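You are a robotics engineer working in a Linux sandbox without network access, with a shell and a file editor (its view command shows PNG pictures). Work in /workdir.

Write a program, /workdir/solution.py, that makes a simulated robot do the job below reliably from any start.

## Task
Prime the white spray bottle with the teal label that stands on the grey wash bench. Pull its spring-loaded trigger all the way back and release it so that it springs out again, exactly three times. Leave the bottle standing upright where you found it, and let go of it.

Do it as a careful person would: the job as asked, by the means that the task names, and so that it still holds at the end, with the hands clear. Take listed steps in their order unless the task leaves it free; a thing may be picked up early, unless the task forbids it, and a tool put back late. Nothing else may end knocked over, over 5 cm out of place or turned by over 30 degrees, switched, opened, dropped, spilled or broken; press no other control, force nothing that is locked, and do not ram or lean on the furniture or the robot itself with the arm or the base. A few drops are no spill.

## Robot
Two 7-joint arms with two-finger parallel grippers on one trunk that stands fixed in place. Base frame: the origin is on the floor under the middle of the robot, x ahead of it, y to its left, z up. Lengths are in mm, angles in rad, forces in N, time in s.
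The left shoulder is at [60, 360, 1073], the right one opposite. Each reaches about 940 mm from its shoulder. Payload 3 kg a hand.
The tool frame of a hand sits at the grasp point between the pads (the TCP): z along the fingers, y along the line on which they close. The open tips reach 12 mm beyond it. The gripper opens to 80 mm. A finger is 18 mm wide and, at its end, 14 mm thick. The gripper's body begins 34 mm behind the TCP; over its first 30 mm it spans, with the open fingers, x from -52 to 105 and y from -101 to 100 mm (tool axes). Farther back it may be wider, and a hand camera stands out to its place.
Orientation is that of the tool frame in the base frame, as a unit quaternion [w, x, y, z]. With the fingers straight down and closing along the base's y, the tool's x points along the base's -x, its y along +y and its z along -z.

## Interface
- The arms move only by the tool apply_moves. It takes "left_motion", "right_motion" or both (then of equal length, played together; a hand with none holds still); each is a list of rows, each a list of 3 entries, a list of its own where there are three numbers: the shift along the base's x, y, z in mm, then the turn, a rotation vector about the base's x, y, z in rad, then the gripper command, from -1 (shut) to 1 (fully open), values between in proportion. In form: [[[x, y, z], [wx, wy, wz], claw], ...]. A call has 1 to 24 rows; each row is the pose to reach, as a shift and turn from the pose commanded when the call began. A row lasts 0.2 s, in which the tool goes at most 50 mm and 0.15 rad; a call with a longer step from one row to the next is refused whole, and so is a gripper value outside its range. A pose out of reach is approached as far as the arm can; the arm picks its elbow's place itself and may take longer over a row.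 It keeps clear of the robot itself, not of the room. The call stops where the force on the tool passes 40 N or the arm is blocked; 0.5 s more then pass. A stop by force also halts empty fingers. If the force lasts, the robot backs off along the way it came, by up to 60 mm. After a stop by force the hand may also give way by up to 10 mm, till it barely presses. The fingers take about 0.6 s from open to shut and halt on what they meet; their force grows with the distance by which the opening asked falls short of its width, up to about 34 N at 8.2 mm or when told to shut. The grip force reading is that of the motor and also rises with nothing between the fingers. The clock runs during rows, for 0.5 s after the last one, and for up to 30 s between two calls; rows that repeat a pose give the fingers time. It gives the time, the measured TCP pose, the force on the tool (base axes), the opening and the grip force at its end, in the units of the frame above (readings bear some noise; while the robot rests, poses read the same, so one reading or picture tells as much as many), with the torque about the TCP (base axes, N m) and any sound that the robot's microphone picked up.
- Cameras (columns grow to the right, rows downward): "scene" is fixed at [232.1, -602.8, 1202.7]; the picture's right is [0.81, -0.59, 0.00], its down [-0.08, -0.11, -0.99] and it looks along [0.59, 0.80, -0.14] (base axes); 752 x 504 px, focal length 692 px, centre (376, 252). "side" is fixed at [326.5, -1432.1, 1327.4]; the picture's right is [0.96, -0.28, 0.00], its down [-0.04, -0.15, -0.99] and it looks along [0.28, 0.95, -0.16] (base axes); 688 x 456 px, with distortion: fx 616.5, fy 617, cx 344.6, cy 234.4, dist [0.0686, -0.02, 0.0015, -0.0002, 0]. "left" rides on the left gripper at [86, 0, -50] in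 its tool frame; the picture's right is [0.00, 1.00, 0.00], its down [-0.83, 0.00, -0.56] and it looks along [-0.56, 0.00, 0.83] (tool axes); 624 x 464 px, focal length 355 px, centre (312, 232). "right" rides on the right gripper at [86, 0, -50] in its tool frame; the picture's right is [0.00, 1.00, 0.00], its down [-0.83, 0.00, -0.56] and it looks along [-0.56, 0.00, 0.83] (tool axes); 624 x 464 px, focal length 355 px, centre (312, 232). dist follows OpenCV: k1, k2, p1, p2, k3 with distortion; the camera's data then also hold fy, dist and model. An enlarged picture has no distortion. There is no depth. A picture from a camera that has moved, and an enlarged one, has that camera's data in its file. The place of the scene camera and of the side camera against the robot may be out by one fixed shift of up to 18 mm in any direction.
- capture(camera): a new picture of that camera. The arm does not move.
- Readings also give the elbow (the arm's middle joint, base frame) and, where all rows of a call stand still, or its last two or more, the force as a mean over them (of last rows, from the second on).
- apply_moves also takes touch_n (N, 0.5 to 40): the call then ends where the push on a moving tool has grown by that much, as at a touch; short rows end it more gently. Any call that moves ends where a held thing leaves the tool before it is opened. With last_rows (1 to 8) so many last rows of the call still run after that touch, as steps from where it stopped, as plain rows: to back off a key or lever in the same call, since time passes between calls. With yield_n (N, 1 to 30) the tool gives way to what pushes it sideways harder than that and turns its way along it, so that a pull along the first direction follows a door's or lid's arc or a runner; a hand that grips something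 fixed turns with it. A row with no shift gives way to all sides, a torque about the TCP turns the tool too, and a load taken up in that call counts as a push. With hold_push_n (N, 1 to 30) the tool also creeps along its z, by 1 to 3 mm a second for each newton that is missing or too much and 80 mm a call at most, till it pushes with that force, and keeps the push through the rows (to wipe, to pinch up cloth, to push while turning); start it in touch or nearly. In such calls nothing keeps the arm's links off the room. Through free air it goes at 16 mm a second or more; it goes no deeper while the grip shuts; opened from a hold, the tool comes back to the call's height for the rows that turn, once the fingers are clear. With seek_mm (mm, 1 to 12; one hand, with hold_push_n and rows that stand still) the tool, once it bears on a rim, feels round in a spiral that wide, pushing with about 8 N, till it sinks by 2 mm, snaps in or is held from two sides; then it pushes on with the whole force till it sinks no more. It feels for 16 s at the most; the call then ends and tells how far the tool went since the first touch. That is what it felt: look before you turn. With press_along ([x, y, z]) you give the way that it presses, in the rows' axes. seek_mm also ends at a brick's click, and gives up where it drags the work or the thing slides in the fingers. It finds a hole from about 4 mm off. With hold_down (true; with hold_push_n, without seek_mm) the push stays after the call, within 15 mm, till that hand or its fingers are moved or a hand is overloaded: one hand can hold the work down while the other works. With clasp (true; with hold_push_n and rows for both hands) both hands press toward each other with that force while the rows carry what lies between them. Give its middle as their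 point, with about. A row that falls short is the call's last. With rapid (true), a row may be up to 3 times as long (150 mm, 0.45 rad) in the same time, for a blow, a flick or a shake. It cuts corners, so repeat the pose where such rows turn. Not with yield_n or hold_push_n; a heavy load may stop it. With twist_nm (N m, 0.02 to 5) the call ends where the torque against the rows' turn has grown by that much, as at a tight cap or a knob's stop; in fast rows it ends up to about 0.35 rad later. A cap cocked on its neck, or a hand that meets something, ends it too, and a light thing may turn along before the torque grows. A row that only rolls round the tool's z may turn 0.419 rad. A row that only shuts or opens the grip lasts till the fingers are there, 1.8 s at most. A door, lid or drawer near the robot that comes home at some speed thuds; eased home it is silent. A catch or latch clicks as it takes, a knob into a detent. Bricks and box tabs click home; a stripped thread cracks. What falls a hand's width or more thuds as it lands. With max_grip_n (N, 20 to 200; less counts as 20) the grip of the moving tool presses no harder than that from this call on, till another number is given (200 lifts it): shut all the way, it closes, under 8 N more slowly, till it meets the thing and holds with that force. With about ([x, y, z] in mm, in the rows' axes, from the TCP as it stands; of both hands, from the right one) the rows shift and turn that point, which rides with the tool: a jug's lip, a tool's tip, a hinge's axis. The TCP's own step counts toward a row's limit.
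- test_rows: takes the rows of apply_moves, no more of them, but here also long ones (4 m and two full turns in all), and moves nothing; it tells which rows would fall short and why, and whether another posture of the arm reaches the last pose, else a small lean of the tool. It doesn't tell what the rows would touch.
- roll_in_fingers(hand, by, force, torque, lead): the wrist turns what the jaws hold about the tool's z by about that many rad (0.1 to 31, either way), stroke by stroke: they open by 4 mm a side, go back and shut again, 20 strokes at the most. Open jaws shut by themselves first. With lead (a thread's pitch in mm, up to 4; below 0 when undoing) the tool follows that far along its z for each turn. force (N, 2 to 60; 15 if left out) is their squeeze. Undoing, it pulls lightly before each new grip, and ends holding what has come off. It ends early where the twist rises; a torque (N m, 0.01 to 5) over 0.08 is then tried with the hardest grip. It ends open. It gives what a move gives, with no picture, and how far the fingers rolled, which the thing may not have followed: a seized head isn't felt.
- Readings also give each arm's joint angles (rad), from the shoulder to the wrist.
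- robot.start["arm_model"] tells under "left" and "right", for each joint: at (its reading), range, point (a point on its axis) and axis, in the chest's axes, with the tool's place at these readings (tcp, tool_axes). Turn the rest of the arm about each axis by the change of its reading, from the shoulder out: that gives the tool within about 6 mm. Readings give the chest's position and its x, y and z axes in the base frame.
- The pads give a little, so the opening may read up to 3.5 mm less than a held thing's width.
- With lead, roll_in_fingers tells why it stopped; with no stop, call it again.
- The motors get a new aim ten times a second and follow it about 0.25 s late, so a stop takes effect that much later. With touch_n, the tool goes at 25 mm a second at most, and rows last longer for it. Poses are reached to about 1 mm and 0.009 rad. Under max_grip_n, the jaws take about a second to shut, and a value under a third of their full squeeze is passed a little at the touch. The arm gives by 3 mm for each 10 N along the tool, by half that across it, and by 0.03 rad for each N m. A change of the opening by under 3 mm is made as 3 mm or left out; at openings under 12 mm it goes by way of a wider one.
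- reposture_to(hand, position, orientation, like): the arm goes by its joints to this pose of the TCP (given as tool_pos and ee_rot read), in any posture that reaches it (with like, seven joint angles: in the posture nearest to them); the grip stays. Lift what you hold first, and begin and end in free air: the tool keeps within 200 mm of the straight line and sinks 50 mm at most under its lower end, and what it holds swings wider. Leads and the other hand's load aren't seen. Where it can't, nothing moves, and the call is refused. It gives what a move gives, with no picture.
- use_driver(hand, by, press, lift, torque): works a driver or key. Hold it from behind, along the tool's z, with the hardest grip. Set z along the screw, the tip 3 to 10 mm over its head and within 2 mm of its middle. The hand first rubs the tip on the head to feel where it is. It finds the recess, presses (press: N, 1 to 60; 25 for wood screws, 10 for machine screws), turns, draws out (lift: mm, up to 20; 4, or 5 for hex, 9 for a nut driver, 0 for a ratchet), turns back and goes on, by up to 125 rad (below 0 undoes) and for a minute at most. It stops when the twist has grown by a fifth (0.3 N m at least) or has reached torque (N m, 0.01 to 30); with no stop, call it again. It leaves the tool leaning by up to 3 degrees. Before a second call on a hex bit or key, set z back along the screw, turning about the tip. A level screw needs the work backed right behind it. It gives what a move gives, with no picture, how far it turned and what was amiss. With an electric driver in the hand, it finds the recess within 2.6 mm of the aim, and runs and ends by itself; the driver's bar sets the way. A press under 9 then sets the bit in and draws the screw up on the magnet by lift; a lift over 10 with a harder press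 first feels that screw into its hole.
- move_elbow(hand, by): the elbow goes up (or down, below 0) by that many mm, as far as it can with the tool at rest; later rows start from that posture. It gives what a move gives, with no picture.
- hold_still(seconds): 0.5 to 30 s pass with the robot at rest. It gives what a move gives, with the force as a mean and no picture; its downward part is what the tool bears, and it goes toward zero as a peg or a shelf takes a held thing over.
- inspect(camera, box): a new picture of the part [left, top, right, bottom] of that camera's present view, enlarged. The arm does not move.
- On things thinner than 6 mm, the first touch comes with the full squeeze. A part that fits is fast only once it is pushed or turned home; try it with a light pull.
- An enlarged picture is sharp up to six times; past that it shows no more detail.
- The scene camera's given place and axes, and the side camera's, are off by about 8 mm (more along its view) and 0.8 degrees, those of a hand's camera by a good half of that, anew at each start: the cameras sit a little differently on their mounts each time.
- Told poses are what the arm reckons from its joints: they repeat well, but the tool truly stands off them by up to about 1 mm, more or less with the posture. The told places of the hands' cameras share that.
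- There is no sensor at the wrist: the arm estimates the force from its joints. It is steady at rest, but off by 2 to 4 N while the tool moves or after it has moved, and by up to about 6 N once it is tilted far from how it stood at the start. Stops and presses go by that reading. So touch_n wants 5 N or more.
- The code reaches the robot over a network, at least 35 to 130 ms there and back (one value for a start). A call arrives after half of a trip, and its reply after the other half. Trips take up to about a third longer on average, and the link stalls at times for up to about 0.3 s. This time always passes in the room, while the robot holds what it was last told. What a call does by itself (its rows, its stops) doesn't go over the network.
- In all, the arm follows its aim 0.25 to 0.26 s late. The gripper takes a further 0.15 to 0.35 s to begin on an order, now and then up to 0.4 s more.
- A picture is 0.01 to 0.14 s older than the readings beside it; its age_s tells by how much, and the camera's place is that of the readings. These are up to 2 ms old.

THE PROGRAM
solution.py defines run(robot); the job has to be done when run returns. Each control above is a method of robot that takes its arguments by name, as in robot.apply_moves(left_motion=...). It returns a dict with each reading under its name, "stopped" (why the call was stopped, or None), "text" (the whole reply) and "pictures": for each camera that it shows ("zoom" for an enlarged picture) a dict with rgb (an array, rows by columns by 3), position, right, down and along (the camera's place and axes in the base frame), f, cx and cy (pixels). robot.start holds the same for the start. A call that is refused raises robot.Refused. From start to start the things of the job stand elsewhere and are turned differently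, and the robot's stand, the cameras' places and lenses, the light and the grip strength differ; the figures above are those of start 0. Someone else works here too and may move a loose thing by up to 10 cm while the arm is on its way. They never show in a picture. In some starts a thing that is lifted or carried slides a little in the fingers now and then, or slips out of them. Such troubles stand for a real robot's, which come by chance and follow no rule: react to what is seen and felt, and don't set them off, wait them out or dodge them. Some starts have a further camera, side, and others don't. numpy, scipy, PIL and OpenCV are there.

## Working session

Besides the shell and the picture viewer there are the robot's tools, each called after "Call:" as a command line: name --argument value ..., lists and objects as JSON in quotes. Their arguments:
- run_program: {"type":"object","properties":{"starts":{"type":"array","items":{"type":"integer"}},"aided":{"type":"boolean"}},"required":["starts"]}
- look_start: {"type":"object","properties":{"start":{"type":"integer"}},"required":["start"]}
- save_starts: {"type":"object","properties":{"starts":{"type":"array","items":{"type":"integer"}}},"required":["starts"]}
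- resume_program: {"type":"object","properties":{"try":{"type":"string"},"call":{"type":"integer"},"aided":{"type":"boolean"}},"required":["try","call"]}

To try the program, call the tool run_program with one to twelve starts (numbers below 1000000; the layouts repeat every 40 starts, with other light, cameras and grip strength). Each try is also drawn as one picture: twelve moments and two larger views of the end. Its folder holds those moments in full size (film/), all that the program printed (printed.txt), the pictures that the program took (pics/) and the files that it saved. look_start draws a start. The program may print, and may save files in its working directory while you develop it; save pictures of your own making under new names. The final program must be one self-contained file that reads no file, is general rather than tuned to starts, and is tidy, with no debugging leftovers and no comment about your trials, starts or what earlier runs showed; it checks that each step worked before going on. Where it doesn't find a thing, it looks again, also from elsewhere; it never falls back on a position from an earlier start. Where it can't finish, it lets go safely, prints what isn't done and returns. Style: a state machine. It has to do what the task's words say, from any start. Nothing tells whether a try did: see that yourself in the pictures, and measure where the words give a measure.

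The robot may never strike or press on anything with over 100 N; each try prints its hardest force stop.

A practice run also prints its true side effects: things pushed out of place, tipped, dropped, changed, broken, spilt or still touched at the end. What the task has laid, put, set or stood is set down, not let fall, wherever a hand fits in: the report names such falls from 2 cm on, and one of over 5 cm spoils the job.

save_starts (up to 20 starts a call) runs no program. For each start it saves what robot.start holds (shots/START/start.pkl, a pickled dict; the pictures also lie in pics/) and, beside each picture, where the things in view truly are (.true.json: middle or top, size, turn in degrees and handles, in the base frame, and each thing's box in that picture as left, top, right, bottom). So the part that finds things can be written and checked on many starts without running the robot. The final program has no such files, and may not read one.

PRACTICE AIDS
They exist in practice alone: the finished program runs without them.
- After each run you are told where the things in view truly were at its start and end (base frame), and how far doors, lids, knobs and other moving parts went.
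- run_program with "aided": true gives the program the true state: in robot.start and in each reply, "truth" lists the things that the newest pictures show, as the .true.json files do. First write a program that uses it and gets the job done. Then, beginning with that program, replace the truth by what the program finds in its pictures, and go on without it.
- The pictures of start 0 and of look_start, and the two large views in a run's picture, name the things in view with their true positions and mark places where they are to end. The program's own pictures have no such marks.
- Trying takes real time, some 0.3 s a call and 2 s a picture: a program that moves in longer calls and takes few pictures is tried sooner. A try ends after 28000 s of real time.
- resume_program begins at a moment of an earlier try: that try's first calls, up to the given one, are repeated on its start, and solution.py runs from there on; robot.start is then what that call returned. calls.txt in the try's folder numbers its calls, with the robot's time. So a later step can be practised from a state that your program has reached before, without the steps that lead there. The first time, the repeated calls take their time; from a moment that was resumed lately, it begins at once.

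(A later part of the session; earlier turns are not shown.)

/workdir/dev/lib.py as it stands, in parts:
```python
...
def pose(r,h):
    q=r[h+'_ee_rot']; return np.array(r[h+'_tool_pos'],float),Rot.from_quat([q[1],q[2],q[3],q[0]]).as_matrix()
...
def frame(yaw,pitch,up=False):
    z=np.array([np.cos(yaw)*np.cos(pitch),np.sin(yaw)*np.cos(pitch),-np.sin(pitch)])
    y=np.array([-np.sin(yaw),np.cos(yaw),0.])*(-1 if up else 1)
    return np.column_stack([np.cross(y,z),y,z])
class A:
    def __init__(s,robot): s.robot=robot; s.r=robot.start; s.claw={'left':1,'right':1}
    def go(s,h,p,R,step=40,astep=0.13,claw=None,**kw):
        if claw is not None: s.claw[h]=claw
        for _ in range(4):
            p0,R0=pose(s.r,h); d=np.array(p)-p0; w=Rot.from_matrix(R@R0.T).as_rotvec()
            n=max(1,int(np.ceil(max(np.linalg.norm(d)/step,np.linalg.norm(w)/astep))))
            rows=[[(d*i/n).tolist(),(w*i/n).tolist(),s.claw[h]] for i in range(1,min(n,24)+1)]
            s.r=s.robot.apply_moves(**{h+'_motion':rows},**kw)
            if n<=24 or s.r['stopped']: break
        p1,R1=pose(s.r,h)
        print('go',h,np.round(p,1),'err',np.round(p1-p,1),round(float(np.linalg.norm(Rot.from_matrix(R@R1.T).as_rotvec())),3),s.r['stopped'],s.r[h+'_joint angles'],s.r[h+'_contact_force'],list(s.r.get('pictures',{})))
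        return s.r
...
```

View /workdir/runs/006_start11/film.png

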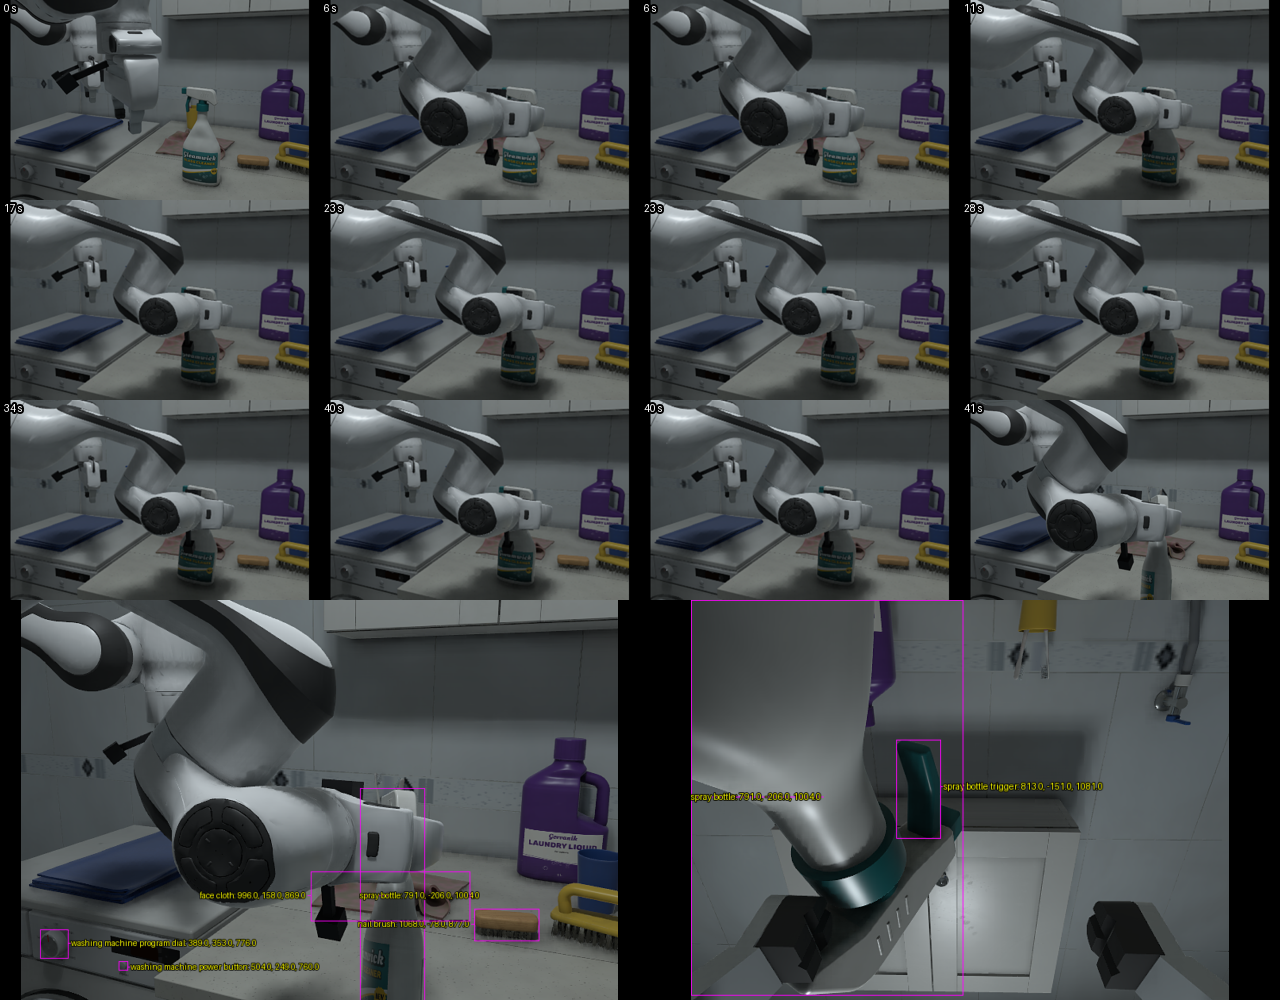

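View /workdir/dev/m.png

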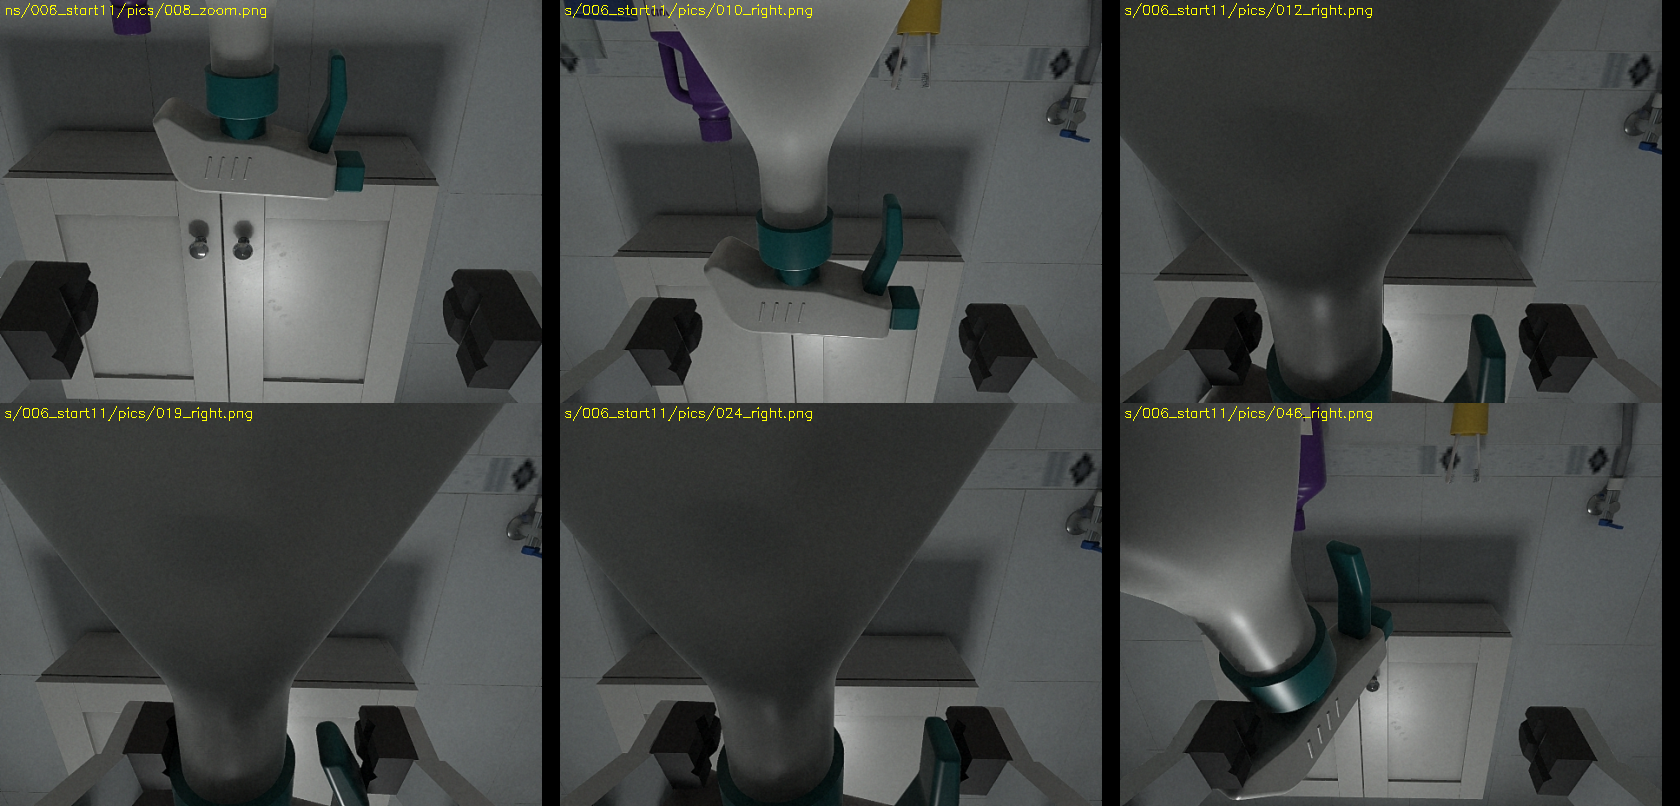

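```bash
cd /workdir; for s in 1 2 14 18 28; do echo $s $(grep -E '^   ' runs/006_start$s/printed.txt | awk '{printf "%s/%s%s ",$1,$2,($3=="None"?"":"*")}'); done
python3 - <<'E'
import pickle
log=pickle.load(open('runs/006_start11/log.pkl','rb'))
for n,r,m in log[-4:]:
    print(n,[(t['name'][-7:],t.get('now'),t['centre']) for t in m['truth'] if 'spray' in t['name']],[(t.get('now'),t['centre']) for t in r['truth'] if 'spray' in t['name']])
print(log[-3][2].keys())
log=pickle.load(open('runs/006_start10/log.pkl','rb'))
print(log[0][2]['text'][-200:])
E
sed -i "s/^        print('go',h/        if s.verbose: print('go',h/; s/def __init__(s,robot): /def __init__(s,robot,verbose=False): s.verbose=verbose; /" dev/lib.py
cat dev/lib.py > solution.py; cat >> solution.py <<'E'
def run(robot):
    a=A(robot); out=open('out.txt','w'); st={}
    def P(*x): print(*x,file=out,flush=True)
    def upd(r):
        for t in r['truth']:
            if t['name']=='spray bottle trigger':
                ax=np.array(t['axis']); ax/=np.linalg.norm(ax); n=np.cross([0,0,-1.],ax); n/=np.linalg.norm(n)
                neck=np.array(t['pivot'])-35*n; neck[2]=0
                st['neck']=neck; st['n']=n; st['yaw']=np.arctan2(n[1],n[0])-np.pi/2
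    def tr(r):
        T={t['name']:t for t in r['truth']}; b=T.get('spray bottle',{}); t=T.get('spray bottle trigger',{})
        return t.get('now'),t.get('pivot'),b.get('centre'),b.get('tilt'),b.get('yaw')
    def S(name):
        r=a.r; P('  ',name,r['right_gripper_width'],r['right_finger_force'],r['right_contact_force'],r.get('heard'),r['stopped'],tr(r))
    upd(robot.start); c=lambda w:w/40-1
    p0,_=pose(robot.start,'right')
    a.go('right',[min(p0[0],540),p0[1],1160],frame(np.radians(30),np.radians(45)))
    for z,u,mg in [(1063,12,200),(1063,12,22),(1059,10,22),(1067,13,22),(1063,9,22),(1063,15,22)]:
        R=frame(st['yaw'],np.radians(10)); fw=np.array([np.cos(st['yaw']),np.sin(st['yaw']),0])
        mid=st['neck']+st['n']*15+[0,0,z]; p=st['neck']+st['n']*u+[0,0,z]
        a.go('right',mid-fw*60,R,claw=1); r=robot.capture(camera='right'); P('VAR',z,u,mg,tr(r))
        a.go('right',mid,R,step=6); a.go('right',p,R,claw=c(74)); S('in')
        for k in range(3):
            a.r=robot.apply_moves(right_motion=[[[0,0,0],[0,0,0],-1]],max_grip_n=mg); S('shut')
            a.r=robot.hold_still(seconds=.5); S('held')
            a.r=robot.apply_moves(right_motion=[[[0,0,0],[0,0,0],c(76)]]); S('open')
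            a.r=robot.hold_still(seconds=.5); S('held')
        a.go('right',mid,R,claw=1); a.r=robot.hold_still(seconds=.5)
        a.go('right',mid-fw*20,R,step=4); S('out20')
        a.go('right',mid-fw*60,R,step=8); r=robot.capture(camera='right'); P('END',tr(r)); upd(r)
    a.go('right',mid-fw*150,R)
E
```

```text
1 59.9/8.0 57.0/10.1* 52.6/17.8 52.5/29.8 55.9/11.6 60.1/8.9 67.9/0.1 59.4/7.1 56.8/9.2* 52.6/17.5 52.5/29.4 55.6/11.8 59.4/7.7 67.5/0.0 59.8/8.3 52.6/15.6* 52.4/29.6 52.4/29.2 56.8/11.3* 60.1/9.7 68.0/0.1
2 63.1/2.4 60.1/7.1* 52.4/19.7 52.4/19.9 56.8/11.0* 63.2/2.6 68.2/0.1 63.1/1.9 60.5/6.3* 51.5/12.5 51.4/20.0 56.8/11.0* 62.8/0.4 68.1/1.0 62.7/0.9 59.9/6.4* 51.0/14.7 50.7/19.5 56.4/11.3 58.8/7.1 68.5/1.1
14 60.2/7.4 59.7/8.7* 52.7/19.5 52.4/39.3 52.7/21.5 60.5/10.1 68.6/0.1 59.9/7.3 56.4/10.6* 52.1/39.4 52.1/39.5 52.1/19.0 59.9/7.4 68.0/0.3 59.7/7.2 59.4/8.2* 51.8/37.8 51.8/38.2 57.2/10.9 63.2/3.2* 68.3/0.6
18 59.9/8.3 59.6/8.8* 52.2/37.1 52.2/37.0 57.0/9.7 60.3/8.7 68.5/0.5 59.9/6.5 55.9/8.7* 51.4/15.0 51.1/38.0 56.6/8.9 61.0/8.3 68.1/0.8 60.3/7.1 59.2/8.3* 51.4/9.6 50.3/33.6 57.0/8.9 60.7/7.9 68.1/0.5
28 60.7/3.1 56.2/9.3* 51.4/13.4 51.1/32.8 56.8/10.2 60.0/7.0 68.2/0.1 60.0/2.7 59.5/6.5* 50.2/26.3 50.2/33.8 56.3/9.1 62.5/2.1* 68.6/0.6 62.5/2.5 58.8/5.8* 51.4/8.5 49.0/33.8 55.8/9.0 62.4/2.4 68.6/0.8
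in [('trigger', -0.0, [842.0, -64.0, 1085.0]), (' bottle', None, [868.0, -90.0, 995.0])] [(-0.0, [842.0, -64.0, 1085.0]), (None, [868.0, -90.0, 995.0])]
pulled [('trigger', 20.0, [848.0, -70.0, 1086.0]), (' bottle', None, [867.0, -90.0, 995.0])] [(20.0, [848.0, -70.0, 1086.0]), (None, [867.0, -90.0, 995.0])]
released [('trigger', -0.0, [840.0, -63.0, 1086.0]), (' bottle', None, [865.0, -89.0, 995.0])] [(-0.0, [840.0, -63.0, 1086.0]), (None, [865.0, -89.0, 995.0])]
end [('trigger', -0.0, [811.0, -153.0, 1071.0]), (' bottle', None, [782.0, -216.0, 1002.0])] [(-0.0, [813.0, -152.0, 1078.0]), (None, [789.0, -209.0, 1003.0])]
dict_keys(['stopped', 'text', 'time', 'left_tool_pos', 'left_ee_rot', 'left_contact_force', 'left_wrist_torque', 'left_gripper_width', 'left_finger_force', 'left_joint angles', 'left_elbow', 'right_tool_pos', 'right_ee_rot', 'right_contact_force', 'right_wrist_torque', 'right_gripper_width', 'right_finger_force', 'right_joint angles', 'right_elbow', "right joints allow a turn about the tool's z of", 'chest position', 'chest axes', 'truth', 'pictures'])
ght joints allow a turn about the tool's z of: [3.142, -4.014]
chest position: [0.3, -0.0, 1072.9]
chest axes: [[1.0, 0.0, -0.0001], [0.0, 1.0, 0.0], [0.0001, 0.0, 1.0]]
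head pan, tilt: [0.333, 0.501]
```

Call:
run_program --starts '[11]' --aided true

```text
start 11: the program ran to its end; ended at 171 s after 128 calls; force stops 0; side effects: spray was pushed out of place; picture: runs/007_start11/film.png
truly, at the start (base frame, mm): spray bottle trigger middle [842.0, -64.0, 1085.0], turned to -0.0 degrees (shut 0.0, open 20.0); washing machine start button middle [578.0, 175.0, 760.0], slid to -0.0 (shut 0.0, open 2.0); washing machine power button middle [504.0, 249.0, 760.0], slid to -0.0 (shut 0.0, open 2.0); spray bottle middle [868.0, -90.0, 995.0], turned -45.0 degrees; washing machine program dial middle [389.0, 353.0, 776.0], turned to -0.0 degrees (shut 0.0, open 315.0); face cloth middle [996.0, 158.0, 869.0], its own corners [[1011.0, 339.0, 863.0], [825.0, 145.0, 863.0], [1007.0, 5.0, 863.0], [1159.0, 133.0, 863.0]], 73% lying open
truly, at the end (base frame, mm): spray bottle trigger middle [787.0, -51.0, 1085.0], turned to -0.0 degrees (shut 0.0, open 20.0); spray bottle middle [820.0, -67.0, 995.0], turned -25.0 degrees; washing machine start button middle [578.0, 175.0, 760.0], slid to -0.0 (shut 0.0, open 2.0); washing machine power button middle [504.0, 249.0, 760.0], slid to -0.0 (shut 0.0, open 2.0); nail brush middle [1068.0, -78.0, 877.0], turned -35.0 degrees; washing machine program dial middle [389.0, 353.0, 776.0], turned to -0.0 degrees (shut 0.0, open 315.0); face cloth middle [996.0, 158.0, 869.0], its own corners [[1011.0, 339.0, 863.0], [825.0, 145.0, 863.0], [1007.0, 5.0, 863.0], [1159.0, 133.0, 863.0]], 73% lying open
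truly, parts that move: spray bottle trigger turns from 0 (shut) to 20 (open) degrees: -0 at the start, -0 to 20 on the way, -0 at the end; washing machine start button slides from 0 (shut) to 2 (open) mm: -0 at the start, -0 to -0 on the way, -0 at the end; washing machine power button slides from 0 (shut) to 2 (open) mm: -0 at the start, -0 to -0 on the way, -0 at the end; washing machine program dial turns from 0 (shut) to 315 (open) degrees: -0 at the start, -0 to -0 on the way, -0 at the end
```

```bash
cd /workdir; cat $(ls -d runs/* | tail -1)/out.txt | sed 's/\.0\b//g; s/None/-/g; s/, /,/g'
```

```text
VAR 1063 12 200 (-0,[845,-67,1108],[868,-90,995],0,-45)
   in 74.1 0 [0.5,1.8,0.3] - - (-0,[845,-67,1108],[868,-90,995],0,-45)
   shut 49.1 24.7 [1.2,0.8,-0.1] click - (20,[843,-66,1108],[866,-88,995],0,-45)
   held 49.1 24.6 [1.5,0.6,-0.1] - - (20,[843,-66,1108],[866,-88,995],0,-45)
   open 76.8 1.1 [-0.4,2.7,0.4] - - (-0,[841,-65,1108],[864,-88,995],0,-45)
   held 76.4 0.6 [0.1,2,-0.9] - - (-0,[841,-65,1108],[864,-87,995],0,-45)
   shut 49.1 24.5 [2,1.5,-0.3] click - (20,[842,-66,1109],[864,-88,995],1,-44)
   held 49.1 24.5 [2.1,1.3,-0.2] - - (20,[842,-66,1109],[864,-88,995],1,-44)
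   open 76.4 1.1 [0.3,3.4,1.9] - - (-0,[841,-65,1109],[863,-87,995],0,-45)
   held 76.4 1.2 [0.6,3.2,1] - - (-0,[841,-65,1109],[863,-87,995],0,-45)
   shut 48.8 25.2 [0.8,1.7,-0.2] click - (20,[842,-66,1109],[864,-88,995],1,-44)
   held 48.8 24.9 [0.7,1.5,-0.2] - - (20,[842,-66,1109],[864,-88,995],1,-44)
   open 76 0.9 [-0.9,3.4,0.1] - - (-0,[841,-66,1109],[863,-87,995],1,-45)
   held 76 0.9 [-1,3.3,0.2] - - (-0,[841,-66,1109],[863,-87,995],1,-45)
   out20 80 0.1 [0.6,3.3,0.3] - - (-0,[838,-63,1108],[862,-86,995],0,-44)
END (-0,[838,-63,1108],[862,-86,995],0,-44)
VAR 1063 12 22 (-0,[838,-63,1108],[862,-86,995],0,-44)
   in 74.1 0 [0.8,2.7,1.2] - - (-0,[838,-63,1108],[862,-86,995],0,-44)
   shut 49.5 22.5 [2.2,0.8,1.1] click - (20,[835,-60,1108],[858,-83,995],0,-44)
   held 49.5 22.2 [2.5,0.6,1.2] - - (20,[835,-60,1108],[859,-83,995],0,-44)
   open 76.4 0 [0.8,2.7,0.3] - - (-0,[835,-60,1108],[858,-83,995],0,-44)
   held 76.4 0.1 [0.7,2.8,0.3] - - (-0,[835,-60,1108],[858,-83,995],0,-44)
   shut 49.1 21.8 [0.9,2.4,0.1] click - (20,[835,-60,1108],[858,-83,995],0,-44)
   held 49.1 21.7 [1,2.2,0] - - (20,[835,-60,1108],[858,-83,995],0,-44)
   open 76.4 0.7 [0.3,3.9,0.4] - - (-0,[834,-60,1108],[857,-82,995],0,-44)
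   held 76.4 1 [0,4,0.4] - - (-0,[834,-60,1108],[857,-82,995],0,-44)
   shut 48.8 20.5 [1.4,1.5,0.6] click - (20,[835,-61,1109],[857,-82,996],1,-44)
   held 48.8 20.8 [1.7,1.3,0.7] - - (20,[835,-61,1109],[857,-82,996],1,-43)
   open 76 0.8 [-0.4,2.6,1.9] - - (-0,[833,-61,1109],[856,-82,995],1,-44)
   held 76 1.1 [-0.2,2.5,1.2] - - (-0,[833,-61,1109],[856,-82,995],1,-44)
   out20 80 0 [1.4,3.1,-0.2] - - (-0,[830,-59,1108],[854,-81,995],0,-43)
END (-0,[830,-59,1108],[854,-81,995],0,-43)
VAR 1059 10 22 (-0,[830,-59,1108],[854,-81,995],0,-43)
   in 73.7 0.1 [0.1,2.2,-0.1] - - (-0,[830,-59,1108],[854,-81,995],0,-43)
   shut 44.9 20.3 [1.7,1.5,0.4] click - (20,[830,-58,1108],[853,-80,995],0,-42)
   held 44.9 20.1 [1.5,1.2,0.3] - - (20,[830,-58,1108],[853,-80,995],0,-42)
   open 76 1.1 [-1.2,3.6,0.6] - - (-0,[827,-58,1108],[851,-79,995],0,-42)
   held 76 0.4 [-1,3.6,0.4] - - (-0,[827,-58,1108],[851,-79,995],0,-42)
   shut 43.3 20.5 [0.8,1.9,-0.3] click - (20,[829,-59,1111],[849,-77,997],3,-42)
   held 42.5 18.6 [0.9,2.1,-0.5] - - (20,[830,-59,1112],[849,-77,997],3,-42)
   open 76 1 [-0.5,4,1] - - (-0,[828,-58,1111],[848,-77,997],3,-42)
   held 76 0.9 [-0.3,4.2,0.8] - - (-0,[828,-59,1111],[848,-77,997],3,-42)
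   shut 42.1 22.1 [0.2,3.1,-1] click - (20,[830,-60,1112],[849,-77,997],4,-41)
   held 42.1 22.1 [0.3,2.8,-0.8] - - (20,[830,-60,1112],[849,-77,997],4,-41)
   open 76.4 1 [-1.1,4,0.2] - - (-0,[828,-58,1112],[847,-76,997],3,-42)
   held 76.4 0.2 [-1.3,4.2,0.4] - - (-0,[828,-58,1112],[847,-76,997],3,-42)
   out20 80 0 [0.8,3.6,0.5] - - (-0,[809,-69,1110],[837,-82,997],5,-41)
END (-0,[786,-92,1108],[824,-94,997],12,-38)
VAR 1067 13 22 (-0,[842,-14,1108],[855,-51,997],11,-38)
   in 73.7 0.1 [1.3,1.7,0.5] - - (-0,[816,-49,1108],[841,-70,995],1,-39)
   shut 0 18.5 [1,1.6,0.6] - - (-0,[814,-51,1108],[840,-72,995],0,-39)
   held 0 18.7 [1.2,1.5,0.3] - - (-0,[814,-51,1108],[840,-72,995],0,-39)
   open 76.4 0 [1.1,1.6,0.6] - - (-0,[814,-51,1108],[840,-72,995],0,-39)
   held 76.4 0 [1.1,1.6,0.6] - - (-0,[814,-51,1108],[840,-72,995],0,-39)
   shut 0 3.2 [1.1,1.6,0.6] - - (-0,[814,-51,1108],[840,-72,995],0,-39)
   held 0 3 [1.1,1.5,0.6] - - (-0,[814,-51,1108],[840,-72,995],0,-39)
   open 76 0 [1,1.5,0.7] - - (-0,[814,-51,1108],[840,-72,995],0,-39)
   held 76 0.1 [1.1,1.5,0.6] - - (-0,[814,-51,1108],[840,-72,995],0,-39)
   shut 0 2.9 [1.1,1.6,0.6] - - (-0,[814,-51,1108],[840,-72,995],0,-39)
   held 0 3.1 [1.1,1.7,0.5] - - (-0,[814,-51,1108],[840,-72,995],0,-39)
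   open 76.4 0 [1.2,1.4,0.5] - - (-0,[814,-51,1108],[840,-72,995],0,-39)
   held 76.4 0.1 [1.2,1.8,0.7] - - (-0,[814,-51,1108],[840,-72,995],0,-39)
   out20 80 0 [1.8,2.2,0.3] - - (-0,[814,-51,1108],[840,-72,995],0,-39)
END (-0,[814,-51,1108],[840,-72,995],0,-39)
VAR 1063 9 22 (-0,[814,-51,1108],[840,-72,995],0,-39)
   in 74.1 0.1 [-0.1,2.2,-0.6] - - (-0,[814,-51,1108],[840,-72,995],0,-39)
   shut 48.8 20.9 [2.3,1.5,-0.2] click - (20,[813,-51,1108],[838,-71,995],0,-39)
   held 48.8 21.1 [1.2,1.7,-0.3] - - (20,[813,-51,1108],[839,-71,995],0,-39)
   open 76 0.7 [-0.3,3.2,-0.1] - - (-0,[813,-51,1108],[838,-71,995],0,-39)
   held 76 0.6 [-0.4,3.3,0.3] - - (-0,[813,-51,1108],[838,-71,995],0,-39)
   shut 48 22.2 [1.5,0.5,-0.1] click - (20,[813,-51,1109],[837,-71,996],1,-38)
   held 48 21.6 [1.5,1.6,-0.1] - - (20,[813,-51,1109],[837,-70,996],1,-38)
   open 76.4 0.9 [0,2.6,0.4] - - (-0,[813,-50,1109],[836,-70,996],1,-38)
   held 76.4 0.4 [0,2.6,0] - - (-0,[812,-51,1109],[836,-70,996],1,-38)
   shut 48.4 22.3 [1.3,1.9,-0.9] click - (20,[813,-52,1110],[837,-70,996],1,-38)
   held 48.4 22.7 [1.4,1.7,-0.8] - - (20,[813,-51,1110],[837,-70,996],1,-38)
   open 76.8 0.3 [-0.1,2.8,0.1] - - (-0,[811,-52,1109],[835,-70,996],1,-38)
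   held 76.8 0.3 [-0.2,2.9,0.1] - - (-0,[811,-52,1109],[835,-70,996],1,-38)
   out20 79.6 0 [0.6,2.5,-0.8] - - (-0,[808,-49,1108],[834,-69,995],0,-38)
END (-0,[808,-49,1108],[834,-69,995],0,-38)
VAR 1063 15 22 (-0,[808,-49,1108],[834,-69,995],0,-38)
   in 73.7 0.2 [1,1.2,0.3] - - (-0,[808,-49,1108],[834,-69,995],0,-38)
   shut 49.5 22 [2.8,-1.2,0.9] click - (20,[803,-45,1108],[829,-65,995],0,-38)
   held 49.5 22 [2.2,-0.9,0.2] - - (20,[803,-45,1108],[829,-65,995],0,-38)
   open 75.7 0 [1.4,1.3,0.1] - - (-0,[803,-45,1108],[828,-65,995],0,-38)
   held 75.7 0.1 [1.2,1.4,0.1] - - (-0,[803,-45,1108],[828,-65,995],0,-38)
   shut 49.1 21.3 [2.1,2.1,-0.1] click - (20,[803,-45,1108],[828,-65,995],0,-38)
   held 49.1 21.9 [1.5,2.3,-1.6] - - (20,[803,-45,1109],[828,-65,995],1,-38)
   open 76.4 0.7 [-0.4,3.8,0.3] - - (-0,[802,-45,1108],[827,-64,995],0,-38)
   held 76.4 1.3 [0.2,3.6,-1] - - (-0,[802,-45,1108],[827,-64,995],0,-38)
   shut 49.1 20.3 [1.1,2.9,-0.1] click - (20,[803,-46,1109],[827,-65,995],1,-37)
   held 49.1 21.2 [1,2.9,-0.2] - - (20,[803,-46,1109],[827,-65,995],1,-37)
   open 76.4 1 [-0.2,3.7,0.5] - - (-0,[801,-45,1108],[826,-64,995],0,-37)
   held 76.4 0.8 [-0.3,3.7,0.5] - - (-0,[801,-45,1108],[826,-64,995],0,-37)
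   out20 80 0.1 [1.1,4.9,-1.2] - - (-0,[796,-51,1109],[823,-67,995],1,-33)
END (-0,[791,-53,1108],[820,-67,995],0,-25)
```

```bash
cd /workdir; cat dev/lib.py > solution.py; cat >> solution.py <<'E'
def run(robot):
    a=A(robot); out=open('out.txt','w'); st={}
    def P(*x,**k): print(*x,file=out,flush=True,**k)
    def upd(r):
        for t in r['truth']:
            if t['name']=='spray bottle trigger':
                ax=np.array(t['axis']); ax/=np.linalg.norm(ax); n=np.cross([0,0,-1.],ax); n/=np.linalg.norm(n)
                neck=np.array(t['pivot'])-35*n; neck[2]=0
                st['neck']=neck; st['n']=n; st['yaw']=np.arctan2(n[1],n[0])-np.pi/2; st['piv']=np.array(t['pivot'])
            if t['name']=='spray bottle': st['c']=np.array(t['centre'])
    def tr(r):
        T={t['name']:t for t in r['truth']}; b=T['spray bottle']; t=T['spray bottle trigger']
        M=np.array([st['n'],np.cross(st['n'],[0,0,1]),[0,0,1]])
        f=lambda v:','.join('%d'%round(x) for x in M@v)
        return 'a%d p%s c%s t%d y%d'%(t['now'],f(t['pivot']-st['piv']),f(b['centre']-st['c']),b['tilt'],b['yaw'])
    def S(name):
        r=a.r; P('|',name,r['right_gripper_width'],round(r['right_finger_force']),(r.get('heard') or '')[:2],'STOP' if r['stopped'] else '',tr(r),end=' ')
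    upd(robot.start); c=lambda w:w/40-1
    p0,_=pose(robot.start,'right')
    a.go('right',[min(p0[0],540),p0[1],1160],frame(np.radians(30),np.radians(45)))
    for z,wp,mg,mode in [(1067,51.5,22,'sync'),(1071,52.4,22,'sync'),(1067,51.5,22,'pre'),(1067,51.5,200,'sync'),(1064,49.5,22,'sync')]:
        R=frame(st['yaw'],np.radians(10)); fw=np.array([np.cos(st['yaw']),np.sin(st['yaw']),0])
        at=lambda u:st['neck']+st['n']*u+[0,0,z]
        a.go('right',at(15)-fw*60,R,claw=1); r=robot.capture(camera='right'); upd(r); P('VAR',z,mg,mode)
        a.go('right',at(15),R,step=6)
        for k in range(3):
            if mode=='sync':
                a.go('right',at(15),R,claw=c(70))
                a.go('right',at(-16.5+wp/2),R,claw=-1,max_grip_n=mg); S('shut')
            else:
                a.go('right',at(13),R,claw=c(72))
                a.r=robot.apply_moves(right_motion=[[[0,0,0],[0,0,0],-1]],max_grip_n=mg); S('shut')
                a.go('right',at(-16.5+wp/2),R,claw=-1)
            a.r=robot.hold_still(seconds=.5); S('held')
            a.go('right',at(15),R,claw=1)
            a.r=robot.hold_still(seconds=.5); S('open'); P()
        a.go('right',at(15)-fw*20,R,step=4)
        a.go('right',at(15)-fw*60,R,step=8); r=robot.capture(camera='right'); P('END',tr(r)); upd(r)
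    a.go('right',at(15)-fw*150,R)
E
```

```text
(no output)
```

Call:
run_program --starts '[11,28]' --aided true

```text
start 11: the program ran to its end; ended at 134 s after 110 calls; force stops 0; side effects: spray was pushed out of place; spray is still touched; picture: runs/008_start11/film.png
truly, at the start (base frame, mm): spray bottle trigger middle [842.0, -64.0, 1085.0], turned to -0.0 degrees (shut 0.0, open 20.0); washing machine start button middle [578.0, 175.0, 760.0], slid to -0.0 (shut 0.0, open 2.0); washing machine power button middle [504.0, 249.0, 760.0], slid to -0.0 (shut 0.0, open 2.0); spray bottle middle [868.0, -90.0, 995.0], turned -45.0 degrees; washing machine program dial middle [389.0, 353.0, 776.0], turned to -0.0 degrees (shut 0.0, open 315.0); face cloth middle [996.0, 158.0, 869.0], its own corners [[1011.0, 339.0, 863.0], [825.0, 145.0, 863.0], [1007.0, 5.0, 863.0], [1159.0, 133.0, 863.0]], 73% lying open
truly, at the end (base frame, mm): spray bottle trigger middle [351.0, -489.0, 1058.0], turned to -0.0 degrees (shut 0.0, open 20.0); spray bottle middle [383.0, -534.0, 978.0], turned -48.0 degrees; washing machine start button middle [578.0, 175.0, 760.0], slid to -0.0 (shut 0.0, open 2.0); washing machine power button middle [504.0, 249.0, 760.0], slid to -0.0 (shut 0.0, open 2.0); washing machine program dial middle [389.0, 353.0, 776.0], turned to -0.0 degrees (shut 0.0, open 315.0); face cloth middle [996.0, 158.0, 869.0], its own corners [[1011.0, 339.0, 863.0], [825.0, 145.0, 863.0], [1007.0, 5.0, 863.0], [1159.0, 133.0, 863.0]], 73% lying open
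truly, parts that move: spray bottle trigger turns from 0 (shut) to 20 (open) degrees: -0 at the start, -0 to 20 on the way, -0 at the end; washing machine start button slides from 0 (shut) to 2 (open) mm: -0 at the start, -0 to -0 on the way, -0 at the end; washing machine power button slides from 0 (shut) to 2 (open) mm: -0 at the start, -0 to -0 on the way, -0 at the end; washing machine program dial turns from 0 (shut) to 315 (open) degrees: -0 at the start, -0 to -0 on the way, -0 at the end

start 28: the program crashed; ended at 99 s after 75 calls; force stops 0; side effects: spray tipped; spray on the floor; spray was pushed out of place; spray was dropped, not set down; picture: runs/008_start28/film.png
truly, at the start (base frame, mm): spray bottle trigger middle [807.0, 42.0, 1085.0], turned to -0.0 degrees (shut 0.0, open 20.0); spray bottle middle [833.0, 16.0, 995.0], turned -45.0 degrees; washing machine start button middle [543.0, 281.0, 760.0], slid to -0.0 (shut 0.0, open 2.0); washing machine power button middle [469.0, 356.0, 760.0], slid to -0.0 (shut 0.0, open 2.0)
truly, at the end (base frame, mm): spray bottle trigger middle [1044.0, -430.0, 19.0], turned to -0.0 degrees (shut 0.0, open 20.0); washing machine start button middle [543.0, 281.0, 760.0], slid to -0.0 (shut 0.0, open 2.0); washing machine power button middle [469.0, 356.0, 760.0], slid to -0.0 (shut 0.0, open 2.0)
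truly, parts that move: spray bottle trigger turns from 0 (shut) to 20 (open) degrees: -0 at the start, -0 to 20 on the way, -0 at the end; washing machine start button slides from 0 (shut) to 2 (open) mm: -0 at the start, -0 to -0 on the way, -0 at the end; washing machine power button slides from 0 (shut) to 2 (open) mm: -0 at the start, -0 to -0 on the way, -0 at the end
Traceback (most recent call last):
  File "solution.py", line 55, in run
    a.go('right',at(-16.5+wp/2),R,claw=-1,max_grip_n=mg); S('shut')
                                                          ~^^^^^^^^
  File "solution.py", line 43, in S
    r=a.r; P('|',name,r['right_gripper_width'],round(r['right_finger_force']),(r.get('heard') or '')[:2],'STOP' if r['stopped'] else '',tr(r),end=' ')
                                                                                                                                        ~~^^^
  File "solution.py", line 38, in tr
    T={t['name']:t for t in r['truth']}; b=T['spray bottle']; t=T['spray bottle trigger']
                                           ~^^^^^^^^^^^^^^^^
KeyError: 'spray bottle'
```

```bash
cd /workdir; for d in $(ls -d runs/* | tail -2); do echo $d; cat $d/out.txt; done
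```

```text
runs/008_start11
VAR 1067 22 sync
| shut 51.1 21 cl  a20 p-1,-1,1 c1,-1,0 t0 y-45 | held 51.1 21   a20 p0,0,0 c1,-1,0 t0 y-45 | open 80.0 0   a0 p1,0,0 c1,0,0 t0 y-45 
| shut 50.7 20 cl  a20 p1,-1,1 c1,-1,0 t1 y-45 | held 50.7 21   a20 p0,0,1 c1,0,0 t1 y-45 | open 79.6 0   a0 p4,-1,0 c5,-1,0 t0 y-45 
| shut 50.3 20 cl  a20 p-1,-3,2 c1,-1,1 t2 y-44 | held 49.9 22   a20 p-1,-1,2 c2,-1,1 t2 y-44 | open 80.0 0   a0 p7,-1,0 c7,-1,0 t0 y-45 
END a0 p7,-1,0 c7,-1,0 t0 y-45
VAR 1071 22 sync
| shut 53.0 22 cl  a20 p-1,1,0 c0,0,0 t0 y-44 | held 53.0 22   a20 p-1,1,0 c0,0,0 t0 y-44 | open 80.0 0   a0 p6,1,0 c7,1,0 t0 y-44 
| shut 51.5 23 cl  a20 p-1,1,3 c4,1,2 t3 y-44 | held 51.5 22   a20 p-2,2,3 c4,1,2 t3 y-44 | open 80.0 0   a0 p8,1,3 c13,2,1 t2 y-44 
| shut 50.3 22 cl  a20 p-3,1,6 c7,1,3 t5 y-43 | held 49.9 23   a20 p-3,1,6 c7,1,3 t5 y-43 | open 80.0 0   a0 p7,1,4 c16,2,2 t4 y-44 
END a0 p6,-65,0 c14,-35,2 t15 y-41
VAR 1067 22 pre
| shut 54.6 17 cl  a19 p5,-4,3 c0,-11,1 t20 y-44 | held 54.2 21   a20 p0,-4,5 c-2,-14,2 t18 y-43 | open 80.0 0   a0 p-8,-4,6 c-7,-13,2 t18 y-43 
| shut 53.4 18 cl  a20 p5,-5,5 c2,-15,2 t18 y-42 | held 53.4 22   a20 p0,-6,5 c0,-16,1 t18 y-42 | open 80.0 0   a0 p-8,-6,6 c-5,-15,2 t18 y-42 
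| shut 53.0 22 cl  a20 p3,-5,6 c4,-17,2 t17 y-41 | held 53.0 22   a20 p-2,-5,7 c2,-16,2 t17 y-41 | open 80.0 0   a0 p0,-17,4 c2,-23,1 t20 y-40 
END a0 p8,-75,-8 c1,-69,-3 t28 y-44
VAR 1067 200 sync
| shut 68.2 25   a3 p3,-12,4 c11,31,-7 t14 y-47 | held 68.2 25   a3 p3,-12,4 c11,31,-7 t13 y-47 | open 80.0 0   a0 p4,-10,1 c8,31,-8 t15 y-47 
| shut 67.1 22   a8 p3,-11,8 c15,28,-5 t11 y-47 | held 67.1 22   a8 p3,-11,8 c15,28,-5 t11 y-47 | open 80.0 0   a0 p3,-9,1 c6,30,-7 t15 y-47 
| shut 67.9 25   a1 p3,-9,3 c8,28,-7 t15 y-48 | held 67.9 25   a1 p3,-9,3 c8,28,-7 t15 y-48 | open 80.0 0   a0 p3,-9,1 c6,29,-7 t16 y-48 
END a0 p-1,-68,2 c3,-31,-7 t14 y-48
VAR 1064 22 sync
| shut 69.0 22   a2 p3,-14,0 c4,5,-1 t13 y-50 | held 69.0 22   a2 p3,-14,-1 c4,5,-2 t13 y-50 | open 80.0 0   a0 p5,-14,-3 c3,4,-3 t15 y-50 
| shut 68.6 22   a2 p3,-13,-1 c4,2,-2 t13 y-50 | held 68.6 22   a2 p3,-13,-1 c4,2,-2 t13 y-50 | open 80.0 0   a0 p5,-13,-2 c4,3,-2 t14 y-51 
| shut 68.2 23   a2 p3,-12,-1 c2,2,-2 t13 y-51 | held 68.2 22   a2 p3,-12,-1 c2,2,-2 t13 y-51 | open 80.0 0   a0 p4,-11,-4 c0,4,-2 t16 y-52 
END a0 p1,-71,-3 c-3,-59,-2 t15 y-52
runs/008_start28
VAR 1067 22 sync
| shut 51.2 20 cl  a20 p0,0,1 c1,0,0 t1 y-45 | held 51.2 20   a20 p0,0,1 c2,-1,1 t1 y-45 | open 80.0 0   a0 p4,-1,0 c5,-1,0 t0 y-45 
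| shut 50.3 20 cl  a20 p-1,-2,2 c3,-1,1 t2 y-45 | held 50.3 20   a20 p-1,-1,2 c3,-1,1 t2 y-45 | open 80.0 0   a0 p9,-1,1 c12,-1,1 t1 y-45 
| shut 49.4 10 cl  a19 p-2,-1,4 c6,-1,2 t4 y-44 | held 48.5 20   a20 p-1,-1,4 c6,-1,2 t4 y-44 | open 80.0 0   a0 p9,-2,2 c13,-1,1 t2 y-45 
END a0 p8,-62,0 c12,-33,2 t13 y-42
VAR 1071 22 sync
| shut 40.2 0   a0 p9,13,2 c3,2,1 t19 y-53 | held 33.4 20   a0 p12,12,1 c4,0,1 t19 y-54 | open 79.8 0   a0 p-4,18,5 c-4,3,1 t17 y-56 
| shut 39.7 0   a0 p9,18,3 c3,2,1 t18 y-58 | held 32.9 20   a0 p14,17,2 c5,1,1 t18 y-58 | open 79.9 0   a0 p-6,22,6 c-6,2,1 t16 y-59 
| shut 46.0 0   a0 p7,20,4 c1,1,1 t17 y-60 | held 32.6 20   a0 p12,20,3 c4,0,1 t18 y-61 | open 79.7 0   a0 p-5,23,6 c-5,2,1 t15 y-61 
END a0 p-4,-32,5 c-9,-53,1 t17 y-64
VAR 1067 22 pre
| shut 66.2 19 cl  a11 p6,-14,-1 c1,-15,0 t28 y-74 | held 66.2 19   a11 p4,-15,-1 c-2,-16,0 t27 y-74 | open 80.0 0   a0 p3,-12,0 c-3,-16,1 t27 y-75 
| shut 66.1 17 cl  a11 p6,-12,-1 c-1,-16,1 t27 y-76 | held 65.6 19   a13 p3,-11,1 c-2,-16,1 t27 y-76 | open 79.6 0   a0 p2,-12,2 c-2,-16,1 t26 y-75 
| shut 65.6 18 cl  a13 p6,-12,1 c1,-16,1 t26 y-76 | held 65.2 19   a14 p2,-13,1 c0,-17,1 t26 y-76 | open 80.0 0   a0 p2,-11,2 c0,-16,1 t26 y-75 
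END a0 p-55,-23,0 c-7,-66,-18 t20 y-170
VAR 1067 200 sync
```

```bash
cd /workdir; python3 - <<'E'
s=open('solution.py').read()
i=s.index("    for z,wp,mg,mode in")
s=s[:i]+'''    def now():
        t=[t for t in a.r['truth'] if t['name']=='spray bottle trigger'][0]
        return float((np.array(t['pivot'])-st['piv'])@st['n'])
    for z,wp,mg,w0 in [(1067,51.5,22,70),(1070,52.4,22,70),(1064,49.5,22,70),(1067,51.5,200,70)]:
        R=frame(st['yaw'],np.radians(10)); fw=np.array([np.cos(st['yaw']),np.sin(st['yaw']),0])
        d=0
        at=lambda u:st['neck']+st['n']*(u+d)+[0,0,z]
        a.go('right',at(15)-fw*60,R,claw=1); r=robot.capture(camera='right'); upd(r); P('VAR',z,mg,w0)
        a.go('right',at(15),R,step=6)
        for k in range(3):
            a.go('right',at(15),R,claw=c(w0))
            a.go('right',at(-16.5+wp/2),R,claw=-1,max_grip_n=mg); S('shut')
            a.r=robot.hold_still(seconds=.5)
            a.claw['right']=1
            a.r=robot.apply_moves(right_motion=[[[0,0,0],[0,0,0],1]]); S('open')
            a.go('right',at(15),R,claw=1)
            a.r=robot.hold_still(seconds=.5); S('mid'); P()
            d=now()
        a.go('right',at(15),R); 
        a.go('right',at(15)-fw*20,R,step=4)
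        a.go('right',at(15)-fw*60,R,step=8); r=robot.capture(camera='right'); P('END',tr(r)); upd(r)
        if [t for t in r['truth'] if t['name']=='spray bottle'][0]['tilt']>2: return
    a.go('right',at(15)-fw*150,R)
'''
open('solution.py','w').write(s)
E
```

```text
(no output)
```

Call:
run_program --starts '[11,28,18]' --aided true

```text
start 11: the program ran to its end; ended at 124 s after 102 calls; force stops 0; side effects: none; picture: runs/009_start11/film.png
truly, at the start (base frame, mm): spray bottle trigger middle [842.0, -64.0, 1085.0], turned to -0.0 degrees (shut 0.0, open 20.0); washing machine start button middle [578.0, 175.0, 760.0], slid to -0.0 (shut 0.0, open 2.0); washing machine power button middle [504.0, 249.0, 760.0], slid to -0.0 (shut 0.0, open 2.0); spray bottle middle [868.0, -90.0, 995.0], turned -45.0 degrees; washing machine program dial middle [389.0, 353.0, 776.0], turned to -0.0 degrees (shut 0.0, open 315.0); face cloth middle [996.0, 158.0, 869.0], its own corners [[1011.0, 339.0, 863.0], [825.0, 145.0, 863.0], [1007.0, 5.0, 863.0], [1159.0, 133.0, 863.0]], 73% lying open
truly, at the end (base frame, mm): spray bottle trigger middle [814.0, -43.0, 1085.0], turned to -0.0 degrees (shut 0.0, open 20.0); spray bottle middle [840.0, -69.0, 995.0], turned -44.0 degrees; washing machine start button middle [578.0, 175.0, 760.0], slid to -0.0 (shut 0.0, open 2.0); washing machine power button middle [504.0, 249.0, 760.0], slid to -0.0 (shut 0.0, open 2.0); nail brush middle [1068.0, -78.0, 877.0], turned -35.0 degrees; washing machine program dial middle [389.0, 353.0, 776.0], turned to -0.0 degrees (shut 0.0, open 315.0); face cloth middle [996.0, 158.0, 869.0], its own corners [[1011.0, 339.0, 863.0], [825.0, 145.0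, 863.0], [1007.0, 5.0, 863.0], [1159.0, 133.0, 863.0]], 73% lying open
truly, parts that move: spray bottle trigger turns from 0 (shut) to 20 (open) degrees: -0 at the start, -0 to 20 on the way, -0 at the end; washing machine start button slides from 0 (shut) to 2 (open) mm: -0 at the start, -0 to -0 on the way, -0 at the end; washing machine power button slides from 0 (shut) to 2 (open) mm: -0 at the start, -0 to -0 on the way, -0 at the end; washing machine program dial turns from 0 (shut) to 315 (open) degrees: -0 at the start, -0 to -0 on the way, -0 at the end

start 28: the program ran to its end; ended at 130 s after 102 calls; force stops 0; side effects: none; picture: runs/009_start28/film.png
truly, at the start (base frame, mm): spray bottle trigger middle [807.0, 42.0, 1085.0], turned to -0.0 degrees (shut 0.0, open 20.0); spray bottle middle [833.0, 16.0, 995.0], turned -45.0 degrees; washing machine start button middle [543.0, 281.0, 760.0], slid to -0.0 (shut 0.0, open 2.0); washing machine power button middle [469.0, 356.0, 760.0], slid to -0.0 (shut 0.0, open 2.0)
truly, at the end (base frame, mm): spray bottle trigger middle [775.0, 65.0, 1085.0], turned to -0.0 degrees (shut 0.0, open 20.0); spray bottle middle [802.0, 40.0, 995.0], turned -43.0 degrees; nail brush middle [1032.0, 28.0, 877.0], turned -35.0 degrees; washing machine start button middle [543.0, 281.0, 760.0], slid to -0.0 (shut 0.0, open 2.0); washing machine power button middle [469.0, 356.0, 760.0], slid to -0.0 (shut 0.0, open 2.0)
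truly, parts that move: spray bottle trigger turns from 0 (shut) to 20 (open) degrees: -0 at the start, -0 to 20 on the way, -0 at the end; washing machine start button slides from 0 (shut) to 2 (open) mm: -0 at the start, -0 to -0 on the way, -0 at the end; washing machine power button slides from 0 (shut) to 2 (open) mm: -0 at the start, -0 to -0 on the way, -0 at the end

start 18: the program ran to its end; ended at 117 s after 102 calls; force stops 0; side effects: none; picture: runs/009_start18/film.png
truly, at the start (base frame, mm): spray bottle trigger middle [877.0, 42.0, 1085.0], turned to -0.0 degrees (shut 0.0, open 20.0); washing machine start button middle [614.0, 281.0, 760.0], slid to -0.0 (shut 0.0, open 2.0); washing machine power button middle [539.0, 356.0, 760.0], slid to -0.0 (shut 0.0, open 2.0); spray bottle middle [903.0, 16.0, 995.0], turned -45.0 degrees; washing machine program dial middle [424.0, 459.0, 776.0], turned to -0.0 degrees (shut 0.0, open 315.0)
truly, at the end (base frame, mm): spray bottle trigger middle [877.0, 42.0, 1085.0], turned to -0.0 degrees (shut 0.0, open 20.0); spray bottle middle [903.0, 16.0, 995.0], turned -45.0 degrees; washing machine start button middle [614.0, 281.0, 760.0], slid to -0.0 (shut 0.0, open 2.0); nail brush middle [1103.0, 28.0, 877.0], turned -35.0 degrees; washing machine power button middle [539.0, 356.0, 760.0], slid to -0.0 (shut 0.0, open 2.0); washing machine program dial middle [424.0, 459.0, 776.0], turned to -0.0 degrees (shut 0.0, open 315.0)
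truly, parts that move: spray bottle trigger turns from 0 (shut) to 20 (open) degrees: -0 at the start, -0 to -0 on the way, -0 at the end; washing machine start button slides from 0 (shut) to 2 (open) mm: -0 at the start, -0 to -0 on the way, -0 at the end; washing machine power button slides from 0 (shut) to 2 (open) mm: -0 at the start, -0 to -0 on the way, -0 at the end; washing machine program dial turns from 0 (shut) to 315 (open) degrees: -0 at the start, -0 to -0 on the way, -0 at the end
```

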